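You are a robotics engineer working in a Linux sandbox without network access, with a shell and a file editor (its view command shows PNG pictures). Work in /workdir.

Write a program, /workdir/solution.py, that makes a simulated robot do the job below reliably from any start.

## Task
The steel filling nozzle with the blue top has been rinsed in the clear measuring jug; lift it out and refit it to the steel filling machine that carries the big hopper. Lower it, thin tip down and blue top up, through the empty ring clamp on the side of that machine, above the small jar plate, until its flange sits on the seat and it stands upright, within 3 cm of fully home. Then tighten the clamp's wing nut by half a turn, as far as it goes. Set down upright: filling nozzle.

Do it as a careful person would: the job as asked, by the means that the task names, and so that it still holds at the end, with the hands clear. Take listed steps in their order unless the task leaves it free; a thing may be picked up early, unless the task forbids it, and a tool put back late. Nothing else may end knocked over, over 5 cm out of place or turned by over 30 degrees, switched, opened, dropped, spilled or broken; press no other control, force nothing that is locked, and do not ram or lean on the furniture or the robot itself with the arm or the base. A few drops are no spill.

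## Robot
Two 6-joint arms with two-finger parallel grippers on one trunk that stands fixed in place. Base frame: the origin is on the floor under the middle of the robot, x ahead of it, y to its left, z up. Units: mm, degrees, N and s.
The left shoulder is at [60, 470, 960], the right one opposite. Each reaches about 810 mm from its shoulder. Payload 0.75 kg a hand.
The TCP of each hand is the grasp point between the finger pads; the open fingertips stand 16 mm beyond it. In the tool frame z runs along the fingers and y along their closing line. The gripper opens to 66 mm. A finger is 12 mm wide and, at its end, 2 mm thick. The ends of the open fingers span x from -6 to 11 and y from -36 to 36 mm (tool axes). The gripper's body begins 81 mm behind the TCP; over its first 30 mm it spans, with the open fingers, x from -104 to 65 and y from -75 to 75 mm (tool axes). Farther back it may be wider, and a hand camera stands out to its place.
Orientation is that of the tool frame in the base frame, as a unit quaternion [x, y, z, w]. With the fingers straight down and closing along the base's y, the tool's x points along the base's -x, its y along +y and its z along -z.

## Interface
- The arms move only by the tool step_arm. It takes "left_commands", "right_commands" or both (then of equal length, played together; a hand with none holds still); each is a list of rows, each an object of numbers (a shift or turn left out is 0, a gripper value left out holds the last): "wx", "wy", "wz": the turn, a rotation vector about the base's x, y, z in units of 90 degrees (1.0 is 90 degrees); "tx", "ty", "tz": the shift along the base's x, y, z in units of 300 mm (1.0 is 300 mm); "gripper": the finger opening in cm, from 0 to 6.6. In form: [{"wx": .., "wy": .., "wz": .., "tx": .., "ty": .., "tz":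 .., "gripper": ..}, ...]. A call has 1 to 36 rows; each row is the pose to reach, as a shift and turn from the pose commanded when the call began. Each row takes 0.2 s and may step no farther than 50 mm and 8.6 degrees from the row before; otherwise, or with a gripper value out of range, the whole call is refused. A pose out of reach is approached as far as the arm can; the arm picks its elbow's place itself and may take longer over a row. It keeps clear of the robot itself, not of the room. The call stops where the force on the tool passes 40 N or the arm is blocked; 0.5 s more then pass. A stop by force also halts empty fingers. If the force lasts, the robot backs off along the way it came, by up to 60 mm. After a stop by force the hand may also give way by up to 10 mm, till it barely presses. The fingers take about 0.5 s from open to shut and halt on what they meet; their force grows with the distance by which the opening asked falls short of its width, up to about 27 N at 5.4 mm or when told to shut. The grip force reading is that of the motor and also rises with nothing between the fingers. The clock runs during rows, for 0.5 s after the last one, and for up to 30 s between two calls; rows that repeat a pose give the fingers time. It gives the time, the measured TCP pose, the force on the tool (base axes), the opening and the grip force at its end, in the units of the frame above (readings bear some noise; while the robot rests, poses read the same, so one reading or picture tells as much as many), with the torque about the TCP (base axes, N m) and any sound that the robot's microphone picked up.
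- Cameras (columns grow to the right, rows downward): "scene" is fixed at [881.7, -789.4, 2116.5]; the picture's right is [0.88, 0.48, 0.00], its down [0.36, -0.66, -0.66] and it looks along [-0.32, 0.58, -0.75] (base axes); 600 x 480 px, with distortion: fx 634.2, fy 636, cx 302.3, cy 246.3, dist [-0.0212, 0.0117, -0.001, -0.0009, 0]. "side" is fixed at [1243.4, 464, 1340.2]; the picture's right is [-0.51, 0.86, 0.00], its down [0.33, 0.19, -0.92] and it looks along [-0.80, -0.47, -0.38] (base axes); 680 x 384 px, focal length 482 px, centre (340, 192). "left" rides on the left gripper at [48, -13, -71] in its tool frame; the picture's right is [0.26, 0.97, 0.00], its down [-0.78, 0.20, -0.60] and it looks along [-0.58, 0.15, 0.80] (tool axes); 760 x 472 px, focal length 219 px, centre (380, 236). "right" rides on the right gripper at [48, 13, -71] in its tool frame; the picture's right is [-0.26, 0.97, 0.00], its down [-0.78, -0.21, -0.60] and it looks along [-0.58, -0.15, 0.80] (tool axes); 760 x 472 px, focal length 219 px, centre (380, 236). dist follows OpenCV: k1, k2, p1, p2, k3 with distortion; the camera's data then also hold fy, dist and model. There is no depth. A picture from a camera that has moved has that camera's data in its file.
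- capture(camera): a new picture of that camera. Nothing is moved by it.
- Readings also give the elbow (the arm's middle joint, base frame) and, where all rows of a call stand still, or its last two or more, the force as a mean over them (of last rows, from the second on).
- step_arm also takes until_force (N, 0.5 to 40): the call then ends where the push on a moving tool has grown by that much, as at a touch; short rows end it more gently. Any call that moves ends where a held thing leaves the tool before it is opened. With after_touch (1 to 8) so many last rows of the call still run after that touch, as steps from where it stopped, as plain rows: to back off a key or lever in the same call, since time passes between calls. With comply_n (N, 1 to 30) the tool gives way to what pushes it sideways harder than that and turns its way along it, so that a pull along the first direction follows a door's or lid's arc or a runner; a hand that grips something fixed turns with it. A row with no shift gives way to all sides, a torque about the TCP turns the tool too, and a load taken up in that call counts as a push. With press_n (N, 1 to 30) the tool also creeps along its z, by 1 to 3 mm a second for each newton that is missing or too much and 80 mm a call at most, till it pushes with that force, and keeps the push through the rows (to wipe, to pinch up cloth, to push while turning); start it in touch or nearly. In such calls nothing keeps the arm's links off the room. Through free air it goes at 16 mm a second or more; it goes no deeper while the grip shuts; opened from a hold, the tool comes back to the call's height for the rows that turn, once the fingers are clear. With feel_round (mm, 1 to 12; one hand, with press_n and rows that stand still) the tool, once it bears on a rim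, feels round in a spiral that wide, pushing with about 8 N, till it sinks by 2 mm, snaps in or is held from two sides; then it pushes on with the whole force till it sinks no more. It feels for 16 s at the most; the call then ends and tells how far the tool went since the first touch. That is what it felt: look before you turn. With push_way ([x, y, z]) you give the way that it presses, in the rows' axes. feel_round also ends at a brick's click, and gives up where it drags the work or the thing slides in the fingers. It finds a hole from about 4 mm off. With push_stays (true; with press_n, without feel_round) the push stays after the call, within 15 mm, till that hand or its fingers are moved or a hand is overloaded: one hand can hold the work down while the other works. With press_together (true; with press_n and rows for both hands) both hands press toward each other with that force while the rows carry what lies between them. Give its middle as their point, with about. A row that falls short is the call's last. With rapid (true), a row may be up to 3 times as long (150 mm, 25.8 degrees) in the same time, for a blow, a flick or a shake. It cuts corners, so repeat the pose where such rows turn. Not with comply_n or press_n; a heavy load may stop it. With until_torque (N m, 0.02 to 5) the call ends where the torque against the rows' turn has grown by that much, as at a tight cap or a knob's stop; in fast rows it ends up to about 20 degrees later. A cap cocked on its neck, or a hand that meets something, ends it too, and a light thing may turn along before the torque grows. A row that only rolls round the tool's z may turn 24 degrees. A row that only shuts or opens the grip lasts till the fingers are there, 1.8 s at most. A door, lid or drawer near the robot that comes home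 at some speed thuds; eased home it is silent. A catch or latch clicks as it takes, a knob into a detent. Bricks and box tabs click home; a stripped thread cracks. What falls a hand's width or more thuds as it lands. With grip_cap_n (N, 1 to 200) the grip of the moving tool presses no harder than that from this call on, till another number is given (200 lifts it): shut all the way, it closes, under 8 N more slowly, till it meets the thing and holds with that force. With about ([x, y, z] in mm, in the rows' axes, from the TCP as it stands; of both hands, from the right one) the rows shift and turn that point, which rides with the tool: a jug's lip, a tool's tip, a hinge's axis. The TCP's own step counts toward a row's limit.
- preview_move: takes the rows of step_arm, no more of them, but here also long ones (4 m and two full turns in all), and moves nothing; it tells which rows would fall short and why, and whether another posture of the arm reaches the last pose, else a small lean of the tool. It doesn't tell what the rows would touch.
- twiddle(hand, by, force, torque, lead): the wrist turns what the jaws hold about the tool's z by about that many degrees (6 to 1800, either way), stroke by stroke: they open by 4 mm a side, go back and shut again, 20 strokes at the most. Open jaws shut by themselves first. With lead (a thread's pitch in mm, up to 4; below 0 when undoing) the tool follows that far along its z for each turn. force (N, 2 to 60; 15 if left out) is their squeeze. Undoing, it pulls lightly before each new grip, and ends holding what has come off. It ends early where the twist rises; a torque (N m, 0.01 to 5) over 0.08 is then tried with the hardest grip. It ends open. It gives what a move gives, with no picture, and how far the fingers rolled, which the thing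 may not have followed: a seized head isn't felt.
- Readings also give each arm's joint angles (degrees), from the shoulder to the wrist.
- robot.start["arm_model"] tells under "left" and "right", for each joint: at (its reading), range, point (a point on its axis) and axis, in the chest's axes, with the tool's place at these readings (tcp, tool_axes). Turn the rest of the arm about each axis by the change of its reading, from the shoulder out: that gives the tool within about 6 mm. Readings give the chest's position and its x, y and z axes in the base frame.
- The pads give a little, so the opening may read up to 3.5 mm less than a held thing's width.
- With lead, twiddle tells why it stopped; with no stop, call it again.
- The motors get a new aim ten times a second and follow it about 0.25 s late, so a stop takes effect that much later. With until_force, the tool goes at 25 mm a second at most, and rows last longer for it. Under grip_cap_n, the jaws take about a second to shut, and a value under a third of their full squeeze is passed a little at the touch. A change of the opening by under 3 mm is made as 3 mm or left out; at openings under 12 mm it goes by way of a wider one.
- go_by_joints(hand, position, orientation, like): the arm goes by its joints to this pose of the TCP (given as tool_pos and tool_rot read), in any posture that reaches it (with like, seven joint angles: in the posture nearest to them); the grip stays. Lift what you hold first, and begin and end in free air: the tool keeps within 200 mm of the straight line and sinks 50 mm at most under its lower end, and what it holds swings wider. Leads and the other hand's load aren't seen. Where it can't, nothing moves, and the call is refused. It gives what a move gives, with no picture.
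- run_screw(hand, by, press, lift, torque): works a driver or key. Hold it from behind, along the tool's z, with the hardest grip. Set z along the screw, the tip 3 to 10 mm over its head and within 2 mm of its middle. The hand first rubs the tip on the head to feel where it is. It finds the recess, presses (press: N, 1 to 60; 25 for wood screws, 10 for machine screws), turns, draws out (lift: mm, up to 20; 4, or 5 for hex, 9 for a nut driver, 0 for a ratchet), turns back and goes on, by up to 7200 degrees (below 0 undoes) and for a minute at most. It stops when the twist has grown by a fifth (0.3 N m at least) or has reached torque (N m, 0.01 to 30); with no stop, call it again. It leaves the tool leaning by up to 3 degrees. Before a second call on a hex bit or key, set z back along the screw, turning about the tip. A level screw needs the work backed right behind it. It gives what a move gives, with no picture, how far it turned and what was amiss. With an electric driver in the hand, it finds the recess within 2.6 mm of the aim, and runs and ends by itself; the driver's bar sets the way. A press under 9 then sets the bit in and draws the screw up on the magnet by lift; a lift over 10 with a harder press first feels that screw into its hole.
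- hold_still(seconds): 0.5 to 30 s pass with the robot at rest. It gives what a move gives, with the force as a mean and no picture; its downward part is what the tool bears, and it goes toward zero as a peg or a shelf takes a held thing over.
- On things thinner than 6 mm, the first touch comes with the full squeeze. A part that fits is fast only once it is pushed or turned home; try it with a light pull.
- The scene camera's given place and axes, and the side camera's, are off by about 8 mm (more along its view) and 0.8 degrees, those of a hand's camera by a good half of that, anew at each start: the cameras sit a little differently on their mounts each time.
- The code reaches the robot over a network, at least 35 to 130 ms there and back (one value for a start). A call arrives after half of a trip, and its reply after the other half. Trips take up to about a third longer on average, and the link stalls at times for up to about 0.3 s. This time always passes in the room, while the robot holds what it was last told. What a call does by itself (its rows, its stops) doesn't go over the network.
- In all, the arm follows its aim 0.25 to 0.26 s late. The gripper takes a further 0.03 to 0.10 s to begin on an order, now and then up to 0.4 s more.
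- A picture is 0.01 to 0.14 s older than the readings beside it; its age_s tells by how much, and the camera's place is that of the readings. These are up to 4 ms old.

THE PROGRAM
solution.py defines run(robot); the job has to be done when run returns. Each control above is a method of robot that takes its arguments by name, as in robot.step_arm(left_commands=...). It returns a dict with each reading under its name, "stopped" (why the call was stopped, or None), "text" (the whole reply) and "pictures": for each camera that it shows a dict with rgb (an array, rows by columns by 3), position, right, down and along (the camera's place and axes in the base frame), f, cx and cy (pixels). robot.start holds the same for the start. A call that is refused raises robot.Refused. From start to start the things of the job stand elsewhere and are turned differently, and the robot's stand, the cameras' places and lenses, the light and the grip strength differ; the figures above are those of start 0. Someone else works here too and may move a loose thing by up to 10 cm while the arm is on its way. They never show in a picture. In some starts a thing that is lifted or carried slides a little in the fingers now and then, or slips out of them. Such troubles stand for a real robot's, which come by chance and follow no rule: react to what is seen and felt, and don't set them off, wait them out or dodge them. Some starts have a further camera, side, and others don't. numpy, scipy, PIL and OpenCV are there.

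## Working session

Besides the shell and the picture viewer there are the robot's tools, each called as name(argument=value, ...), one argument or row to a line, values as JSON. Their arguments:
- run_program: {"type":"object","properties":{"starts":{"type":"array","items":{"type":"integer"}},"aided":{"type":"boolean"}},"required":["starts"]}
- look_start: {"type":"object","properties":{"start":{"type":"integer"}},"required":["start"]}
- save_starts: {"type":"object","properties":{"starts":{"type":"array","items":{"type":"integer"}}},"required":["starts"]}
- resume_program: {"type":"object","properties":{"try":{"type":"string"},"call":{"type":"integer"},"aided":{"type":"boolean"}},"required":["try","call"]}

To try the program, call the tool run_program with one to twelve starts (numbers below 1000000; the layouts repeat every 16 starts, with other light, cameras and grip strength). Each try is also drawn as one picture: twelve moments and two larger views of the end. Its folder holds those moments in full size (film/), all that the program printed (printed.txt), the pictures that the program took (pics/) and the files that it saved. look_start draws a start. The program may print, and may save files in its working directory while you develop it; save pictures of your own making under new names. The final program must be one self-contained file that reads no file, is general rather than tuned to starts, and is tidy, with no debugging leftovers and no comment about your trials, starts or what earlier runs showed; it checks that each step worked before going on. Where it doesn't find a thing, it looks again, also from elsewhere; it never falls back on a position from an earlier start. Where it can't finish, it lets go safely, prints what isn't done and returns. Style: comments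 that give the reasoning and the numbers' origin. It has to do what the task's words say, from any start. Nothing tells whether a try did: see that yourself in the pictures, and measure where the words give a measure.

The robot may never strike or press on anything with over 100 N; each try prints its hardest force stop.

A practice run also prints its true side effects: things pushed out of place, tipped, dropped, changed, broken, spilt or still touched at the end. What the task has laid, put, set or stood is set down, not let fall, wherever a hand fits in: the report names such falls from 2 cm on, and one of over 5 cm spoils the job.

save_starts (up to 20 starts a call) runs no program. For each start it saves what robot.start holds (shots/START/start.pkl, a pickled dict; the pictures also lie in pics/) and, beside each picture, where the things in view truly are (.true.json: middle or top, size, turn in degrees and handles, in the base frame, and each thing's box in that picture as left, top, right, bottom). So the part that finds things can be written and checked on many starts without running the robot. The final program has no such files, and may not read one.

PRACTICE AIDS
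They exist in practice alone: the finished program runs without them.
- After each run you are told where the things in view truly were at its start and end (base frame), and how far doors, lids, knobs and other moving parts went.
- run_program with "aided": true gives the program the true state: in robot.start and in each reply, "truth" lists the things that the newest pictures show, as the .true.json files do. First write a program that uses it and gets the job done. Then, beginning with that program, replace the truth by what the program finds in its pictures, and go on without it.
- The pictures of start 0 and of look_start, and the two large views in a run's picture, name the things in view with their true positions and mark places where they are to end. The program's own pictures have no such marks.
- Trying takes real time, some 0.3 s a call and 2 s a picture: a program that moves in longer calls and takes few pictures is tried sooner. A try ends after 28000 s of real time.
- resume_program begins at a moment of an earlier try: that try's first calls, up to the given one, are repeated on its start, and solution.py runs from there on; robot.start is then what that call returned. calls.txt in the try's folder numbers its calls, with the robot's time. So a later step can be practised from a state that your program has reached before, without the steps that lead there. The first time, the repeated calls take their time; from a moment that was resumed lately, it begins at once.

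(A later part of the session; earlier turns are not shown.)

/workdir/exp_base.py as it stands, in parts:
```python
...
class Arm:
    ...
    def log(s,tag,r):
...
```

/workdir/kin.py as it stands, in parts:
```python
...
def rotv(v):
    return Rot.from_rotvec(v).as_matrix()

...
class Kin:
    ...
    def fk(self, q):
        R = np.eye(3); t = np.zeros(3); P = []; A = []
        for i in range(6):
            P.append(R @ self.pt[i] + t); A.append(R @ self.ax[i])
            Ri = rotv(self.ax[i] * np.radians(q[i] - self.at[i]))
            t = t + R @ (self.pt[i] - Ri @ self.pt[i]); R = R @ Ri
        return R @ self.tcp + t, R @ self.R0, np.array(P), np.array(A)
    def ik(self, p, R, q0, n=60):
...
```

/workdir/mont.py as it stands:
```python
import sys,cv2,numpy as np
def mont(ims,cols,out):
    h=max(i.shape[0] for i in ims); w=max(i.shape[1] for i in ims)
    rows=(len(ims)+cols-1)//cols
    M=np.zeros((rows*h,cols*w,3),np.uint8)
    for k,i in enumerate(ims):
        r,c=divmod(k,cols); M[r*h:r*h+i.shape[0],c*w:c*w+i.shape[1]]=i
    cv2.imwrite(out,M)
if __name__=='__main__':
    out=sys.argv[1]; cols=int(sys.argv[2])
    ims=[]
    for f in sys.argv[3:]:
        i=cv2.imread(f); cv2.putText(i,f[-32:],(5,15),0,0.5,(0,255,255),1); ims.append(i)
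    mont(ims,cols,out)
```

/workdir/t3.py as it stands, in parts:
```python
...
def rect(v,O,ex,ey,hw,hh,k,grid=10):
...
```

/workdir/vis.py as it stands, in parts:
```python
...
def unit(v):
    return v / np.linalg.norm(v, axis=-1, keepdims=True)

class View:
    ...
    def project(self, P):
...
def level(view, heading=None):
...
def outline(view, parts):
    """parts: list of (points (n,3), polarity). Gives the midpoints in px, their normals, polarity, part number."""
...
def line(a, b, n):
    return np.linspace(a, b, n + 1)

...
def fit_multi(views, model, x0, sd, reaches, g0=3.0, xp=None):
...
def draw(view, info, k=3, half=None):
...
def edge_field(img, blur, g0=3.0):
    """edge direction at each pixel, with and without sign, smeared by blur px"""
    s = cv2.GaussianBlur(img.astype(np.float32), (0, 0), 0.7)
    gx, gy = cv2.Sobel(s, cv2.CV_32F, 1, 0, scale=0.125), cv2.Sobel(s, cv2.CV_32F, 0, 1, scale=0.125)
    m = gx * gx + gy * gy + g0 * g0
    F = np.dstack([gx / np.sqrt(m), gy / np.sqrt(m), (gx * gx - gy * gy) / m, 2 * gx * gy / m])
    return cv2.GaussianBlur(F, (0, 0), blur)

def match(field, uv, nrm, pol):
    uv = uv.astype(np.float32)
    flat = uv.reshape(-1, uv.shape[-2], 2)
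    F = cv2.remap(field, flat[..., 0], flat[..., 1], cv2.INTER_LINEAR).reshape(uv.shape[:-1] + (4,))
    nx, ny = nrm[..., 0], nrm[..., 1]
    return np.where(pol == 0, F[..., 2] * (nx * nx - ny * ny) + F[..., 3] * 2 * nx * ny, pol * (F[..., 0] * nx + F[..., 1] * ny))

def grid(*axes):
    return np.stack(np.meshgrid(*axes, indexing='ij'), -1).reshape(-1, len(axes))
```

View /workdir/v/a.png

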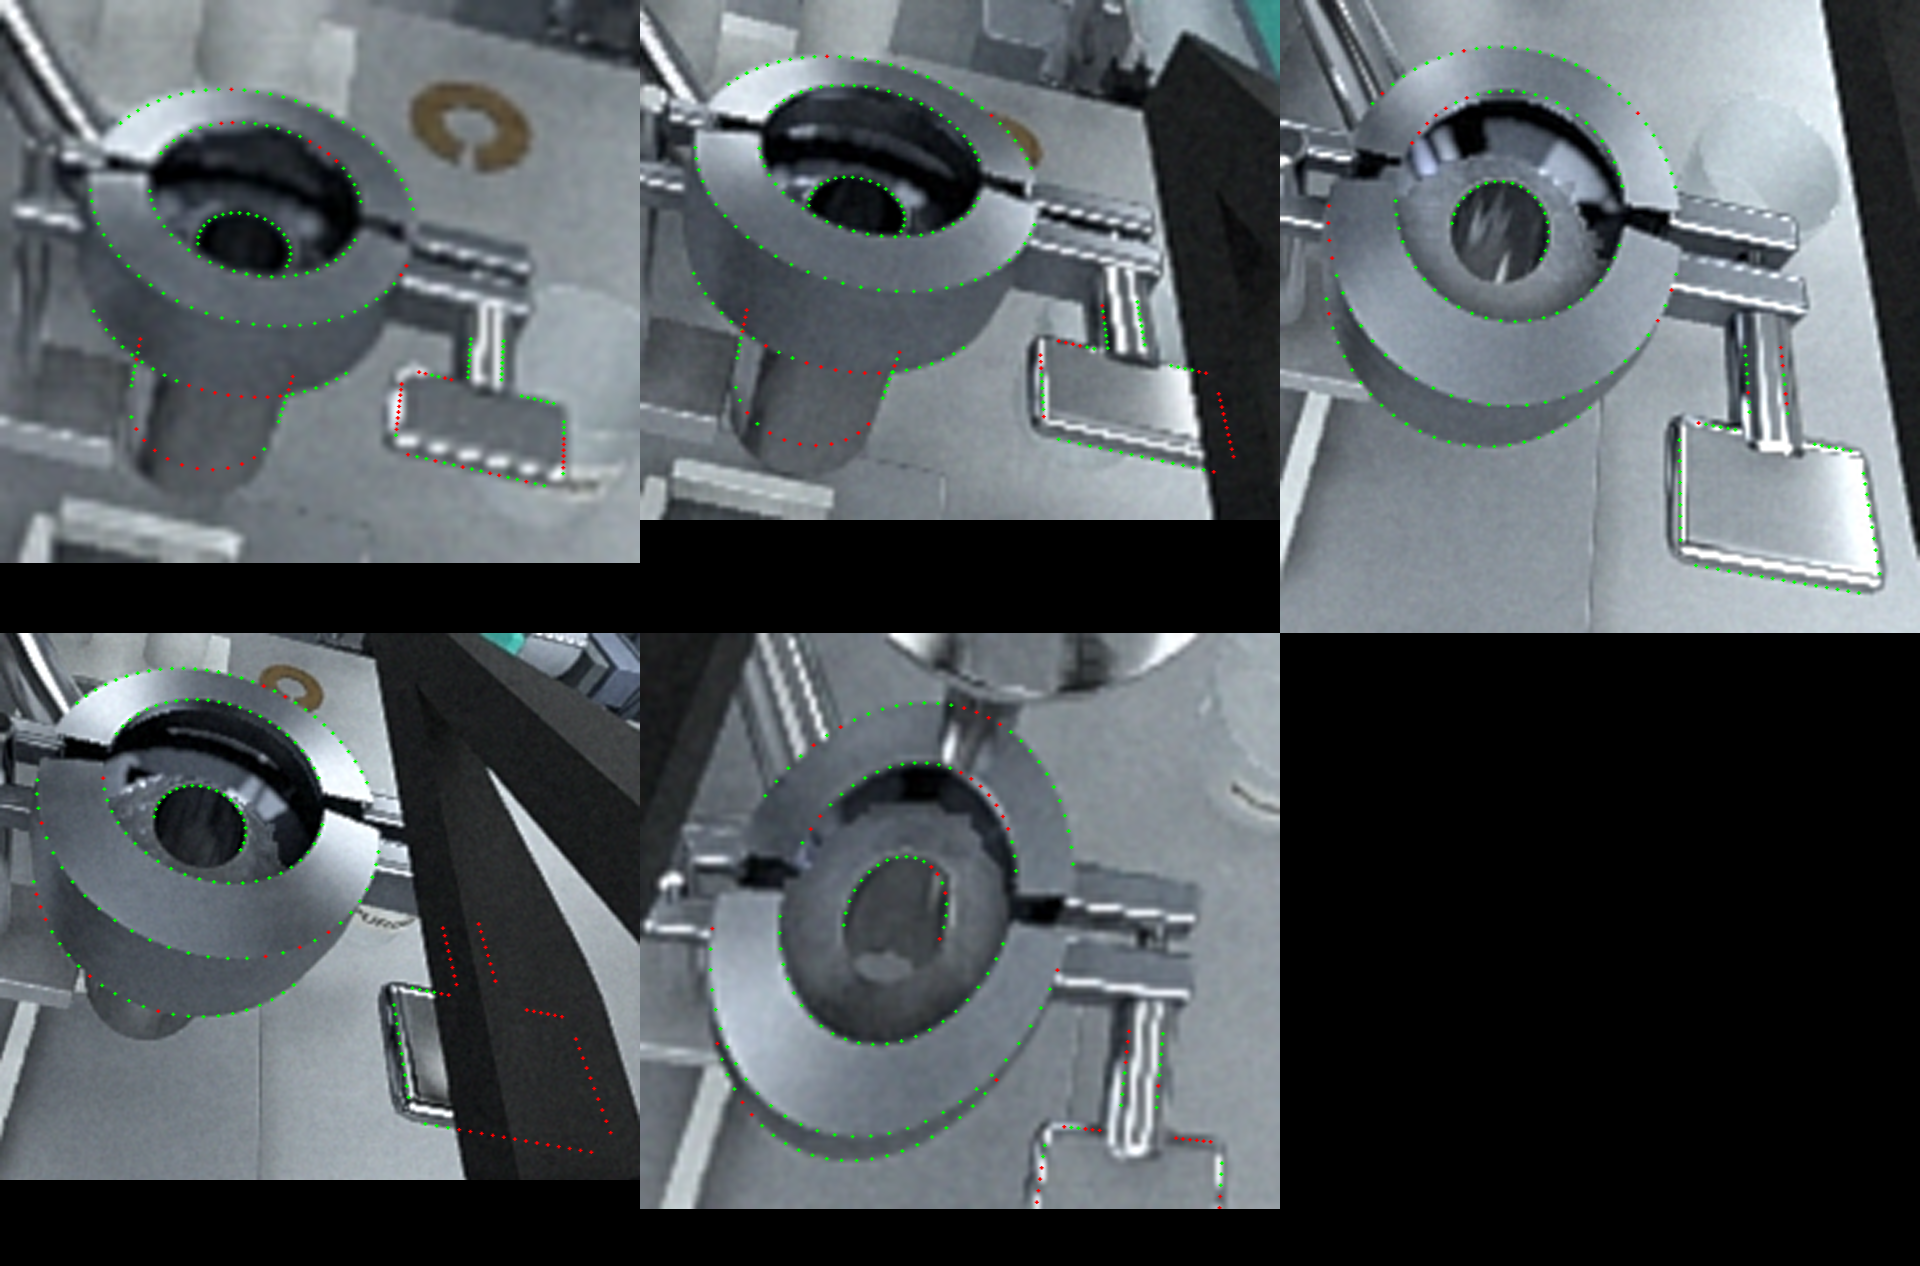

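```bash
cd /workdir; cat > t14.py <<'E'
from t3 import *
from kin import *
st=pickle.load(open('shots/0/start.pkl','rb')); k=Kin(st,'left')
for run in ('runs/002_start0','runs/003_start0','runs/004_start0','runs/005_start0'):
    L=pickle.load(open(run+'/log.pkl','rb'))
    for tag,r,cp,cR in L:
        if 'left_tool_pos' in r: last=r
        for cam,p in r.get('pictures',{}).items():
            if cam!='left': continue
            v=View(p); C,sd,cnt,_=level(v); q=np.array(last['left_joint angles'])[Kin.IDX]
            print(run[5:8],np.round(Rot.from_matrix(C).as_rotvec(degrees=True),2),sd,cnt,q,last['left_tool_pos'],last['left_gripper_width'])
print(st['arm_model']['left']); 
E
python3 t14.py
```

```text
002 [1.61 1.36 1.28] [0.1  0.11 0.11] [68, 57, 77] [ 25.8   5.4  93.1  95.4 -27.7  88.8] [602.6, 310.7, 1173.8] 66.0
002 [1.49 0.39 1.88] [0.08 0.1  0.1 ] [80, 75, 74] [ 20.6  24.9  87.4  50.  -30.5 134.8] [688.0, 316.5, 1087.8] 66.0
002 [1.39 0.66 1.9 ] [0.08 0.11 0.1 ] [86, 57, 76] [ 18.   34.5  65.6  67.4 -22.4 114.3] [748.4, 319.5, 1117.9] 66.0
002 [1.53 0.3  1.75] [0.08 0.1  0.1 ] [80, 60, 84] [ 17.9  37.6  70.8  50.5 -26.6 133.1] [749.3, 319.6, 1063.7] 66.0
002 [ 1.86 -0.66  2.19] [0.09 0.11 0.15] [58, 58, 95] [ 61.4  -6.8 121.3  57.9 -37.6 128.5] [374.5, 108.9, 1134.2] 66.0
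002 [ 1.65 -1.05  2.02] [0.1  0.12 0.18] [50, 61, 91] [ 59.7   4.4 126.4  41.  -48.2 150.3] [388.6, 101.7, 1056.7] 66.0
002 [ 1.54 -1.11  2.02] [0.1  0.12 0.19] [65, 49, 87] [ 55.   12.6 115.5  37.3 -43.7 151.2] [438.9, 74.9, 1051.5] 66.0
003 [2.66 0.68 0.05] [0.09 0.1  0.13] [67, 77, 79] [  63.2   -7.4  120.3 -120.5   39.3  -51. ] [366.3, 104.9, 1147.3] 0.0
003 [2.59 0.7  0.05] [0.09 0.11 0.14] [59, 71, 82] [  63.2   -7.4  120.4 -120.5   39.3  -50.9] [366.4, 104.9, 1146.9] 15.0
003 [2.45 0.64 0.22] [0.09 0.12 0.14] [56, 59, 76] [  63.2   -7.4  120.4 -120.5   39.3  -50.8] [366.1, 104.8, 1146.6] 28.1
003 [2.41 0.67 0.14] [0.09 0.12 0.15] [49, 63, 81] [  63.2   -7.4  120.4 -120.5   39.2  -50.8] [366.1, 104.8, 1146.3] 45.1
003 [2.46 0.73 0.22] [0.09 0.11 0.13] [54, 61, 78] [  63.2   -7.4  120.4 -120.5   39.2  -50.8] [366.3, 104.9, 1146.0] 66.0
003 [2.38 0.62 0.72] [0.11 0.13 0.21] [51, 52, 73] [  56.4   14.2  114.1 -141.2   45.5  -27.6] [436.3, 65.1, 1050.2] 66.0
003 [2.48 0.78 0.65] [0.1  0.11 0.2 ] [56, 45, 82] [  53.8   19.7  105.2 -142.7   41.4  -28.2] [471.0, 44.2, 1050.5] 66.0
003 [2.4  0.68 0.79] [0.1  0.12 0.2 ] [51, 57, 74] [  53.7   19.8  105.2 -142.8   41.3  -28.2] [471.4, 44.1, 1050.6] 24.5
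003 [2.19 0.67 0.27] [0.1  0.11 0.17] [60, 52, 69] [  53.7   17.2  100.9 -134.1   33.9  -38.9] [475.3, 39.3, 1077.9] 24.5
003 [ 1.71  0.04 -0.82] [0.1  0.11 0.15] [64, 40, 83] [ 53.7  11.8  79.1 -85.5  23.7 -93.5] [481.2, 32.1, 1227.4] 24.5
003 [ 1.31  0.65 -0.99] [0.09 0.11 0.13] [49, 34, 94] [  20.9   22.6   58.4  -66.    25.8 -114. ] [695.4, 312.9, 1254.2] 24.5
003 [ 1.4   0.33 -1.18] [0.08 0.11 0.13] [48, 40, 92] [  18.9   38.8   32.6  -52.7   28.1 -128.9] [749.9, 312.6, 1254.3] 24.3
005 [2.4  0.77 0.57] [0.1  0.12 0.19] [54, 52, 74] [  53.8   19.9  104.9 -142.1   40.8  -29. ] [471.5, 43.2, 1049.5] 24.5
005 [2.17 0.68 0.25] [0.11 0.11 0.17] [58, 64, 65] [  53.8   19.5  103.5 -138.8   37.4  -33.2] [473.2, 40.7, 1049.4] 24.3
005 [2.21 0.76 0.03] [0.1  0.11 0.17] [62, 66, 67] [  53.8   17.2  101.7 -135.    34.6  -37.8] [473.9, 40.7, 1074.3] 24.8
005 [2.35 0.58 0.03] [0.09 0.11 0.14] [61, 53, 67] [  53.8   15.3   99.5 -131.8   32.7  -42. ] [474.0, 40.1, 1102.5] 0.0
005 [2.11 0.6  0.04] [0.09 0.11 0.13] [65, 63, 56] [  53.8   14.8   97.8 -127.    30.5  -47.7] [475.9, 38.8, 1109.3] 0.0
{'at': [36.26, -10.26, 0.0, 82.49, 0.03, 108.32, 36.18], 'range': [[-175.0, 175.0], [-104.0, 70.0], [0.0, 0.0], [2.0, 178.0], [-175.0, 175.0], [-105.0, 126.0], [-175.0, 175.0]], 'point': [[60.0, 470.0, -48.0], [60.0, 470.0, 0.0], [60.0, 470.0, 0.0], [64.2, 466.9, 305.8], [217.7, 354.3, 366.9], [294.5, 298.0, 397.4], [293.7, 298.5, 292.6]], 'axis': [[0.0, 0.0, -1.0], [0.5914, 0.8064, 0.0], [0.0, 0.0, 0.0], [0.5914, 0.8064, 0.0], [-0.7679, 0.5632, -0.3052], [0.5915, 0.8063, -0.0005], [0.0081, -0.0053, 1.0]], 'slides': [False, False, False, False, False, False, False], 'tcp': [293.0, 299.1, 197.6], 'tool_axes': [[-1.0, 0.0007, 0.0073], [0.0008, 1.0, 0.0053], [-0.0073, 0.0053, -1.0]]}
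```

```bash
cd /workdir; cat > t15.py <<'E'
from t3 import *
from kin import *
st=pickle.load(open('shots/0/start.pkl','rb')); k=Kin(st,'left')
D=[]
for run in ('runs/002_start0','runs/003_start0'):
    L=pickle.load(open(run+'/log.pkl','rb'))
    for tag,r,cp,cR in L:
        if 'left_tool_pos' in r: last=r
        for cam,p in r.get('pictures',{}).items():
            if cam!='left': continue
            v=View(p); C,sd,cnt,_=level(v); q=np.array(last['left_joint angles'])[Kin.IDX]
            D.append((q,C@Rot.from_quat(last['left_tool_rot']).as_matrix(),last['left_tool_pos'],last['left_tool_rot']))
def res(x,prior=True):
    o=[]
    for q,R,p,rot in D:
        p0,R0,P,A=k.fk(q); q,_=k.ik(np.array(p),Rot.from_quat(rot).as_matrix(),q)
        dq=x[:6].copy(); lever=np.cross(p0-P,[0,0,-1]); dq+=x[9:15]*(lever*A).sum(1)/500
        Rm=k.fk(q+dq)[1]@rotv(np.radians(x[6:9]))
        o.append(Rot.from_matrix(R@Rm.T).as_rotvec(degrees=True)/.1)
    return np.r_[np.ravel(o),x/SD] if prior else np.array(o)*.1
for s in(1e-3,1):
    SD=np.r_[[2]*6,[.3]*3,[s]*6]
    x=least_squares(res,np.zeros(15)).x; print(x); r=res(x,False); print(r.std(0)); print(r.T)
E
python3 t15.py
```

```text
[-0.45  0.35  0.35  1.75 -1.16 -2.72 -0.04  0.32  0.06  0.    0.    0.
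  0.   -0.    0.  ]
[0.09 0.09 0.11]
[[-0.08 -0.1  -0.03  0.04  0.07 -0.06 -0.02  0.19  0.12 -0.02 -0.06 -0.01
  -0.19  0.02 -0.06 -0.1   0.06 -0.08 -0.08]
 [ 0.11  0.13  0.06  0.07 -0.1  -0.02 -0.1  -0.02  0.   -0.06 -0.02  0.03
  -0.14 -0.01 -0.11 -0.13 -0.06  0.12  0.1 ]
 [-0.02  0.05  0.2  -0.03  0.26 -0.09  0.01 -0.07 -0.06  0.11  0.03  0.1
  -0.17 -0.14 -0.   -0.05  0.04  0.01 -0.2 ]]
[-0.48  0.46  0.46  1.45 -1.16 -2.4  -0.08  0.18  0.05  0.   -0.07 -0.01
 -0.11 -0.81  0.  ]
[0.08 0.07 0.09]
[[-0.1  -0.1  -0.04  0.04  0.07  0.01  0.05  0.18  0.11 -0.03 -0.07 -0.02
  -0.12  0.08  0.   -0.09 -0.03 -0.09 -0.09]
 [-0.    0.15 -0.03  0.07 -0.09  0.03 -0.05 -0.01  0.01 -0.05 -0.01  0.04
  -0.09  0.04 -0.06 -0.1  -0.17  0.03  0.09]
 [-0.02  0.01  0.12 -0.09  0.22 -0.02  0.07 -0.1  -0.09  0.08 -0.    0.07
  -0.11 -0.1   0.04 -0.08  0.06  0.08 -0.13]]
```

```bash
cd /workdir
cat > t16.py <<'E'
import pickle,json
from vis import *
from mont import mont
ims=[]
for s in range(16):
    st=pickle.load(open(f'shots/{s}/start.pkl','rb')); v=View(st['pictures']['scene'])
    t=[x for x in json.load(open(f'shots/{s}/pics/000_scene.true.json'))['things'] if x['name']=='nozzle holder'][0]
    u,w=v.project(np.array(t['top'])+[20,90,160]); k=2.2
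    ims.append(cv2.warpAffine(v.rgb[...,::-1].copy(),np.array([[k,0,240-k*u],[0,k,240-k*w]]),(480,480),flags=cv2.INTER_CUBIC))
    print(s,v.pos,v.K[0,0])
mont(ims,4,'v/a.png')
E
python3 t16.py
```

```text
0 [ 881.7 -789.4 2116.5] 634.2
1 [ 858.1 -792.2 1545.5] 543.3
2 [1161.    36.7 1748.9] 458.9
3 [ 752.5 -758.6 1586.7] 579.9
4 [ 784.1 -767.7 1777.3] 634.2
5 [ 523.8 -655.3 1833.2] 634.2
6 [  -9.  -696.1 1683.6] 542.4
7 [1176.6 -256.6 1739.9] 441.6
8 [1065.4 -438.2 1768.4] 441.7
9 [ 655.7 -874.7 1576.9] 633.1
10 [ 922.4 -553.  1691.7] 518.1
11 [1069.  -259.6 1702.4] 474.3
12 [ 855.3 -755.8 1560.9] 554.9
13 [ 613.2  602.7 1611.3] 634.2
14 [ 801.9 -716.9 1813.4] 447.7
15 [ -272.7 -1031.4  1802.8] 634.2
```

View /workdir/v/a.png

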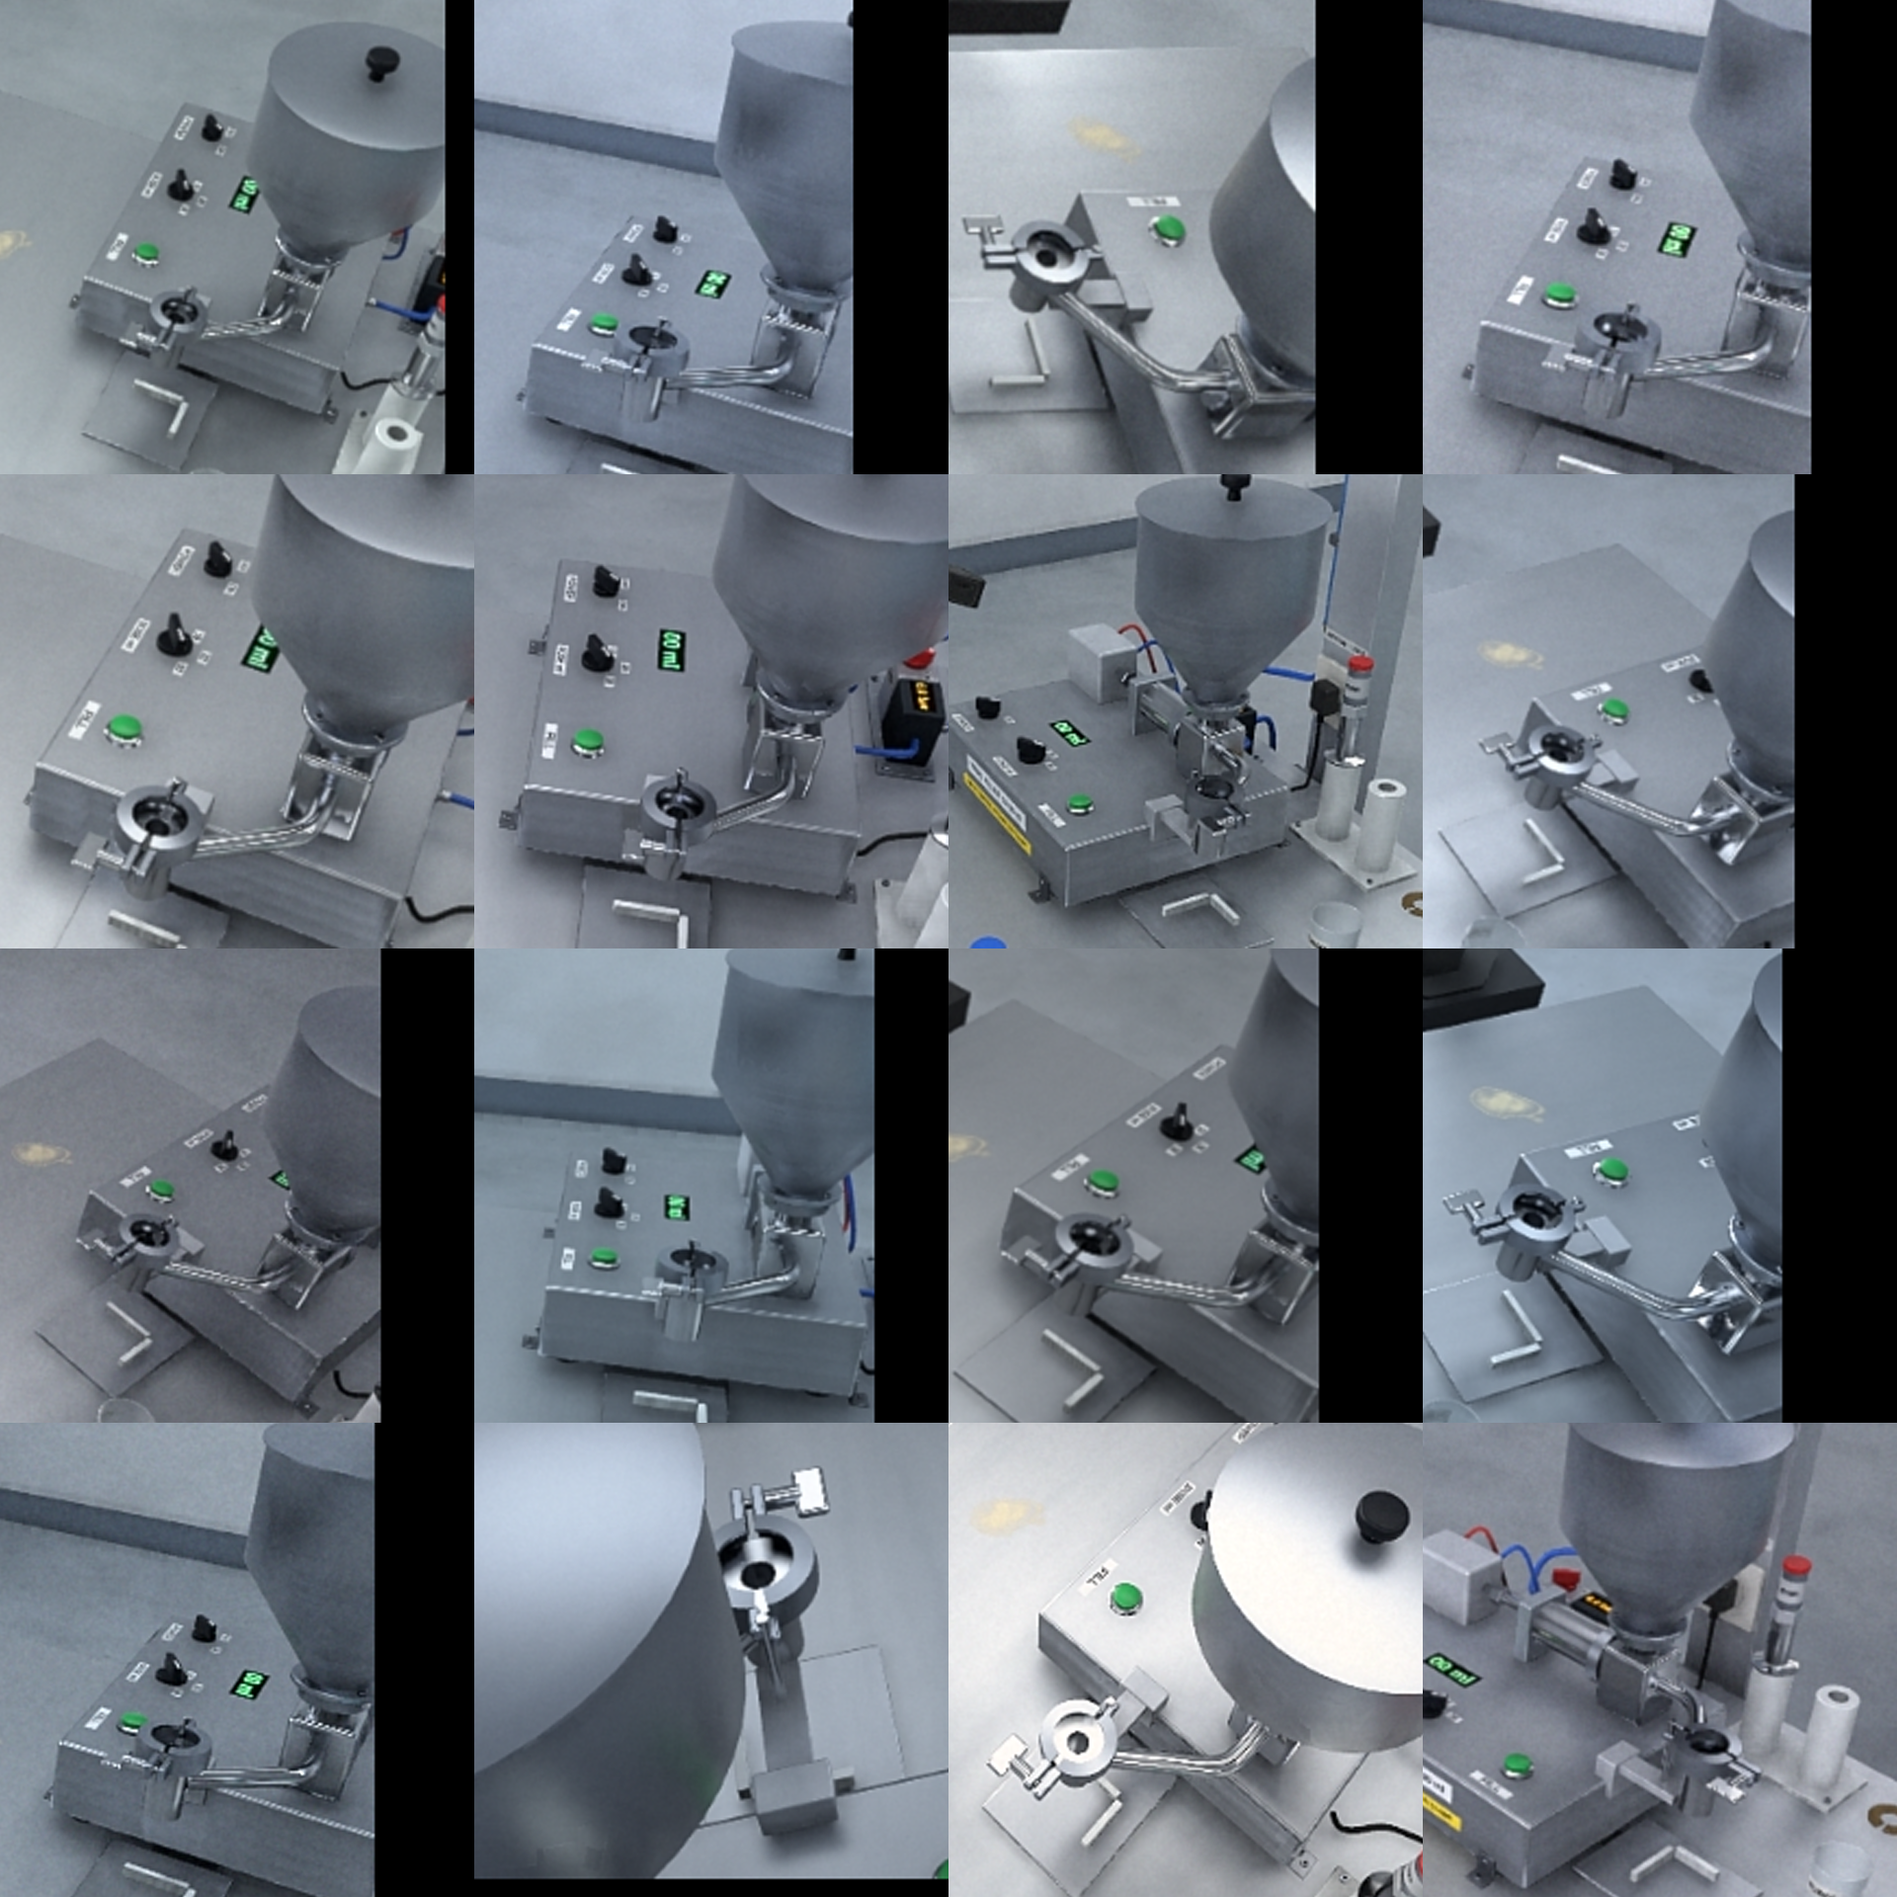

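```bash
cd /workdir; cat > t17.py <<'E'
import pickle,json
from t3 import *
S=[]
for s in range(16):
    st=pickle.load(open(f'shots/{s}/start.pkl','rb')); T={}
    for cam in st['pictures']:
        for x in json.load(open(f'shots/{s}/pics/000_{cam}.true.json'))['things']: T[x['name']]=x
    h=np.array(T['nozzle holder']['top'])+[0,0,105]
    if s==0:
        for x in T.values(): print({k:(list(np.array(v)-h) if k in('centre','top') else v) for k,v in x.items() if k in('name','centre','top','size')})
    vs={}
    for cam,p in st['pictures'].items():
        v=View(p); C,sd,cnt,_=level(v); v.R=C@v.R; v.cam=cam; v.C=C; v.sd=sd; v.cnt=cnt; vs[cam]=v
    print(s,[(c,np.round(np.degrees(Rot.from_matrix(v.C).magnitude()),1),np.round(v.sd.max(),2)) for c,v in vs.items()])
    S.append((h,np.array(T['wide filling nozzle']['centre']),vs))
pickle.dump(S,open('S.pkl','wb'))
ims=[]
for s in (4,6,5):
    h,n,vs=S[s]; v=vs['scene']
    ims.append(rect(v,h+[0,100,-90],[0,-1,0],[-1,0,0],250,200,1.3,50))
    d=h+[100,155,0]-v.pos; d[2]=0; d=unit(d)
    ims.append(rect(v,h+[100,155,100],[d[1],-d[0],0],[0,0,-1],250,200,1.3,50))
mont(ims,2,'v/a.png')
E
python3 t17.py
```

```text
{'name': 'wide filling nozzle', 'centre': [np.float64(-275.0), np.float64(-267.0), np.float64(-55.0)], 'size': [50.0, 50.0, 232.0]}
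{'name': 'nozzle holder', 'top': [np.float64(0.0), np.float64(0.0), np.float64(-105.0)], 'size': [20.0, 20.0]}
{'name': 'clamp wing nut', 'centre': [np.float64(-26.0), np.float64(-48.0), np.float64(0.0)]}
{'name': 'lotion jug', 'centre': [np.float64(-275.0), np.float64(-282.0), np.float64(-103.0)], 'size': [173.0, 120.0, 145.0]}
0 [('scene', np.float64(0.4), np.float64(0.17)), ('right', np.float64(4.4), np.float64(0.14)), ('left', np.float64(3.0), np.float64(0.15)), ('side', np.float64(0.7), np.float64(0.18))]
1 [('scene', np.float64(1.2), np.float64(0.17)), ('right', np.float64(5.9), np.float64(0.15)), ('left', np.float64(2.2), np.float64(0.14)), ('side', np.float64(1.0), np.float64(0.31))]
2 [('scene', np.float64(0.2), np.float64(0.28)), ('right', np.float64(4.7), np.float64(0.19)), ('left', np.float64(2.9), np.float64(0.14)), ('side', np.float64(0.5), np.float64(0.23))]
3 [('scene', np.float64(0.2), np.float64(0.18)), ('right', np.float64(2.1), np.float64(0.15)), ('left', np.float64(2.5), np.float64(0.14)), ('side', np.float64(0.4), np.float64(0.22))]
4 [('scene', np.float64(0.3), np.float64(0.16)), ('right', np.float64(2.0), np.float64(0.16)), ('left', np.float64(1.0), np.float64(0.13)), ('side', np.float64(0.3), np.float64(0.23))]
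5 [('scene', np.float64(1.5), np.float64(0.3)), ('right', np.float64(3.5), np.float64(0.15)), ('left', np.float64(2.2), np.float64(0.13)), ('side', np.float64(0.3), np.float64(0.18))]
6 [('scene', np.float64(0.2), np.float64(0.2)), ('right', np.float64(2.5), np.float64(0.15)), ('left', np.float64(3.1), np.float64(0.15)), ('side', np.float64(0.4), np.float64(0.24))]
7 [('scene', np.float64(0.4), np.float64(0.25)), ('right', np.float64(0.7), np.float64(0.16)), ('left', np.float64(4.4), np.float64(0.14)), ('side', np.float64(0.4), np.float64(0.2))]
8 [('scene', np.float64(0.4), np.float64(0.19)), ('right', np.float64(0.6), np.float64(0.16)), ('left', np.float64(4.8), np.float64(0.16)), ('side', np.float64(0.8), np.float64(0.23))]
9 [('scene', np.float64(0.9), np.float64(0.2)), ('right', np.float64(1.3), np.float64(0.14)), ('left', np.float64(4.3), np.float64(0.16)), ('side', np.float64(0.1), np.float64(0.23))]
10 [('scene', np.float64(1.0), np.float64(0.17)), ('right', np.float64(5.5), np.float64(0.16)), ('left', np.float64(1.8), np.float64(0.14)), ('side', np.float64(0.3), np.float64(0.2))]
11 [('scene', np.float64(0.7), np.float64(0.26)), ('right', np.float64(2.7), np.float64(0.19)), ('left', np.float64(2.7), np.float64(0.14)), ('side', np.float64(0.3), np.float64(0.22))]
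12 [('scene', np.float64(0.4), np.float64(0.19)), ('right', np.float64(3.5), np.float64(0.18)), ('left', np.float64(4.4), np.float64(0.2)), ('side', np.float64(1.1), np.float64(0.25))]
13 [('scene', np.float64(0.7), np.float64(0.27)), ('right', np.float64(3.4), np.float64(0.16)), ('left', np.float64(2.8), np.float64(0.14)), ('side', np.float64(1.0), np.float64(0.24))]
14 [('scene', np.float64(0.2), np.float64(0.2)), ('right', np.float64(0.7), np.float64(0.13)), ('left', np.float64(4.1), np.float64(0.14)), ('side', np.float64(0.4), np.float64(0.2))]
15 [('scene', np.float64(0.7), np.float64(0.16)), ('right', np.float64(3.7), np.float64(0.15)), ('left', np.float64(4.1), np.float64(0.15)), ('side', np.float64(0.8), np.float64(0.16))]
```

View /workdir/v/a.png

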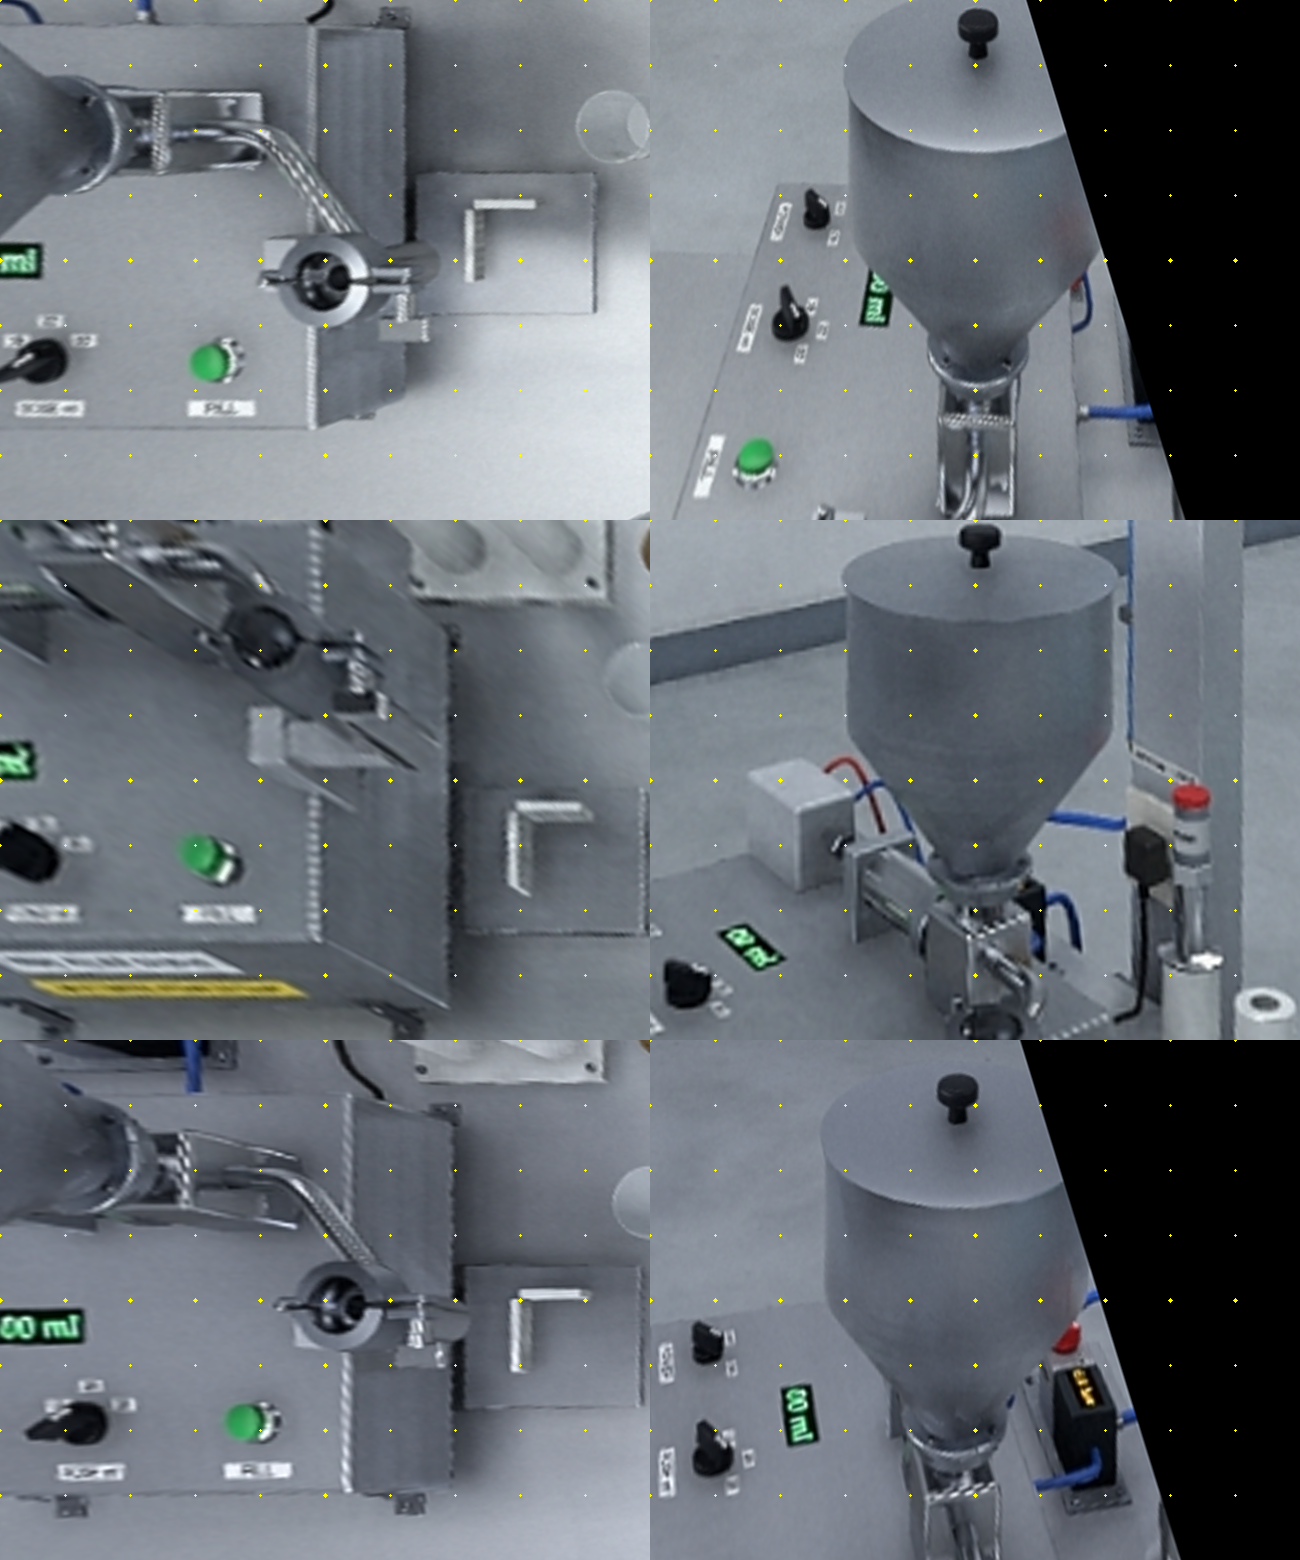

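```bash
cd /workdir; cat > t18.py <<'E'
from t3 import *
S=pickle.load(open('S.pkl','rb'))
V=[];H=[]
for h,n,vs in S:
    for c in('scene','side'): V.append(vs[c]); H.append(h)
def machine(g,o,eye):
    rl,zl,rc,zc,rn,zn,by,bx0,bx1,bz,pz,px,py0,py1,gz,gx,gy,zb,zk=g
    def arc(c,r,a,b,n):
        f=np.radians(np.linspace(a,b,n+1)); return o+c+np.c_[r*np.cos(f),r*np.sin(f),0*f]
    def L(a,b,n): return o+line(np.array(a,float),np.array(b,float),n)
    c=np.array([100,155,0.]); Z=np.array([0,0,1.]); d=eye-o-c; f0=np.degrees(np.arctan2(d[1],d[0])); D=np.hypot(*d[:2])
    P=[(arc(c+zl*Z,rl,f0-90,f0+90,24),0)]
    for s in(-1,1):
        a=np.radians(f0)+s*np.arccos(rc/D); u=np.array([np.cos(a),np.sin(a),0])
        P.append((L(c+rc*u+(zl-10)*Z,c+rc*u+(zc+5)*Z,10),0))
        k=(rc-rn)/(zc-zn); za=zn-rn/k
        a=np.radians(f0)+s*np.arccos(np.clip(k*(d[2]-za)/D,-1,1)); u=np.array([np.cos(a),np.sin(a),0])
        P.append((L(c+rc*u+zc*Z,c+rn*u+zn*Z,10),0))
    P+=[(arc(np.array([0,0,10]),20,0,360,16),0),(arc(np.array([0,0,9]),30.6,0,360,16),0),(arc(np.array([-75,160,zb]),13,0,360,12),0),(arc(c+zk*Z,16,0,360,12),0)]
    P+=[(L([bx0,by,bz],[bx1,by,bz],20),0),(L([bx0,by,bz],[bx0,by+350,bz],20),0)]
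    P+=[(L([-px,py0,pz],[px,py0,pz],8),0),(L([-px,py0,pz],[-px,py1,pz],8),0),(L([px,py0,pz],[px,py1,pz],8),0)]
    for s in(-1,1): P+=[(L([gx+3*s,-24,gz],[gx+3*s,22,gz],6),0),(L([-24,gy+3*s,gz],[22,gy+3*s,gz],6),0)]
    return P
NG=19
def model(x,k): return machine(x[:NG],H[k]+x[NG+3*k:NG+3+3*k],V[k].pos)
model.deps=lambda k:list(range(NG))+list(range(NG+3*k,NG+3+3*k))
x=np.r_[104,240,101,140,28,35,100,-125,180,-80,-150,55,-65,65,-140,30,30,-63,285,np.zeros(3*len(V))]
xp=x.copy()
g=np.arange(-20,20.1,4); G=grid(g,g,g)
sd=np.r_[[10]*NG,[6.]*3*len(V)]
for rep in range(3):
  x[NG:]=0
  for k,v in enumerate(V):
    uv,nrm,pol,part=outline(v,[(P+G[:,None],s) for P,s in model(x,k)])
    sc=match(edge_field(v.grey,1.2,4),uv,nrm,pol).mean(1)-1e-4*(G**2).sum(1)
    x[NG+3*k:NG+3+3*k]=G[sc.argmax()]
  x,s,info=fit_multi(V,model,x,sd,[8,8,6,6,5,4,3,2,2],g0=4,xp=xp)
  np.set_printoptions(precision=1,suppress=True,linewidth=200)
  print(x[:NG],s[:NG]); print(x[NG:].reshape(-1,3).std(0))
mont([draw(V[k],info[k],half=480) for k in (0,1,4,8,9,10,12,13,18,26,28,30)],4,'v/a.png')
E
python3 t18.py
```

```text
[ 103.8  245.7   99.5  133.9   28.9   34.4   92.2 -130.3  180.   -84.3 -169.2   58.9  -59.7   65.  -157.1   34.1   33.9  -74.1  278.7] [ 0.1  0.2  0.1  0.2  5.8  8.2  0.1  0.2 10.   0.2  0.2  0.1  0.2 10.   0.2  0.1  0.2  0.2  0.2]
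[7.3 6.4 4.8]
[ 103.9  245.8   99.5  134.    28.9   34.4   92.1 -130.3  180.   -84.2 -170.7   58.3  -58.8   65.  -157.3   33.9   34.1  -74.   278.7] [ 0.1  0.2  0.1  0.2  5.8  8.2  0.1  0.2 10.   0.1  0.2  0.1  0.2 10.   0.2  0.1  0.2  0.2  0.2]
[7.5 7.2 5.4]
[ 103.9  245.8   99.5  134.    28.9   34.4   92.1 -130.3  180.   -84.2 -170.7   58.4  -58.8   65.  -157.3   33.9   34.1  -74.1  278.7] [ 0.1  0.2  0.1  0.2  5.8  8.2  0.1  0.2 10.   0.1  0.2  0.1  0.2 10.   0.2  0.1  0.2  0.2  0.2]
[7.5 7.2 5.4]
```

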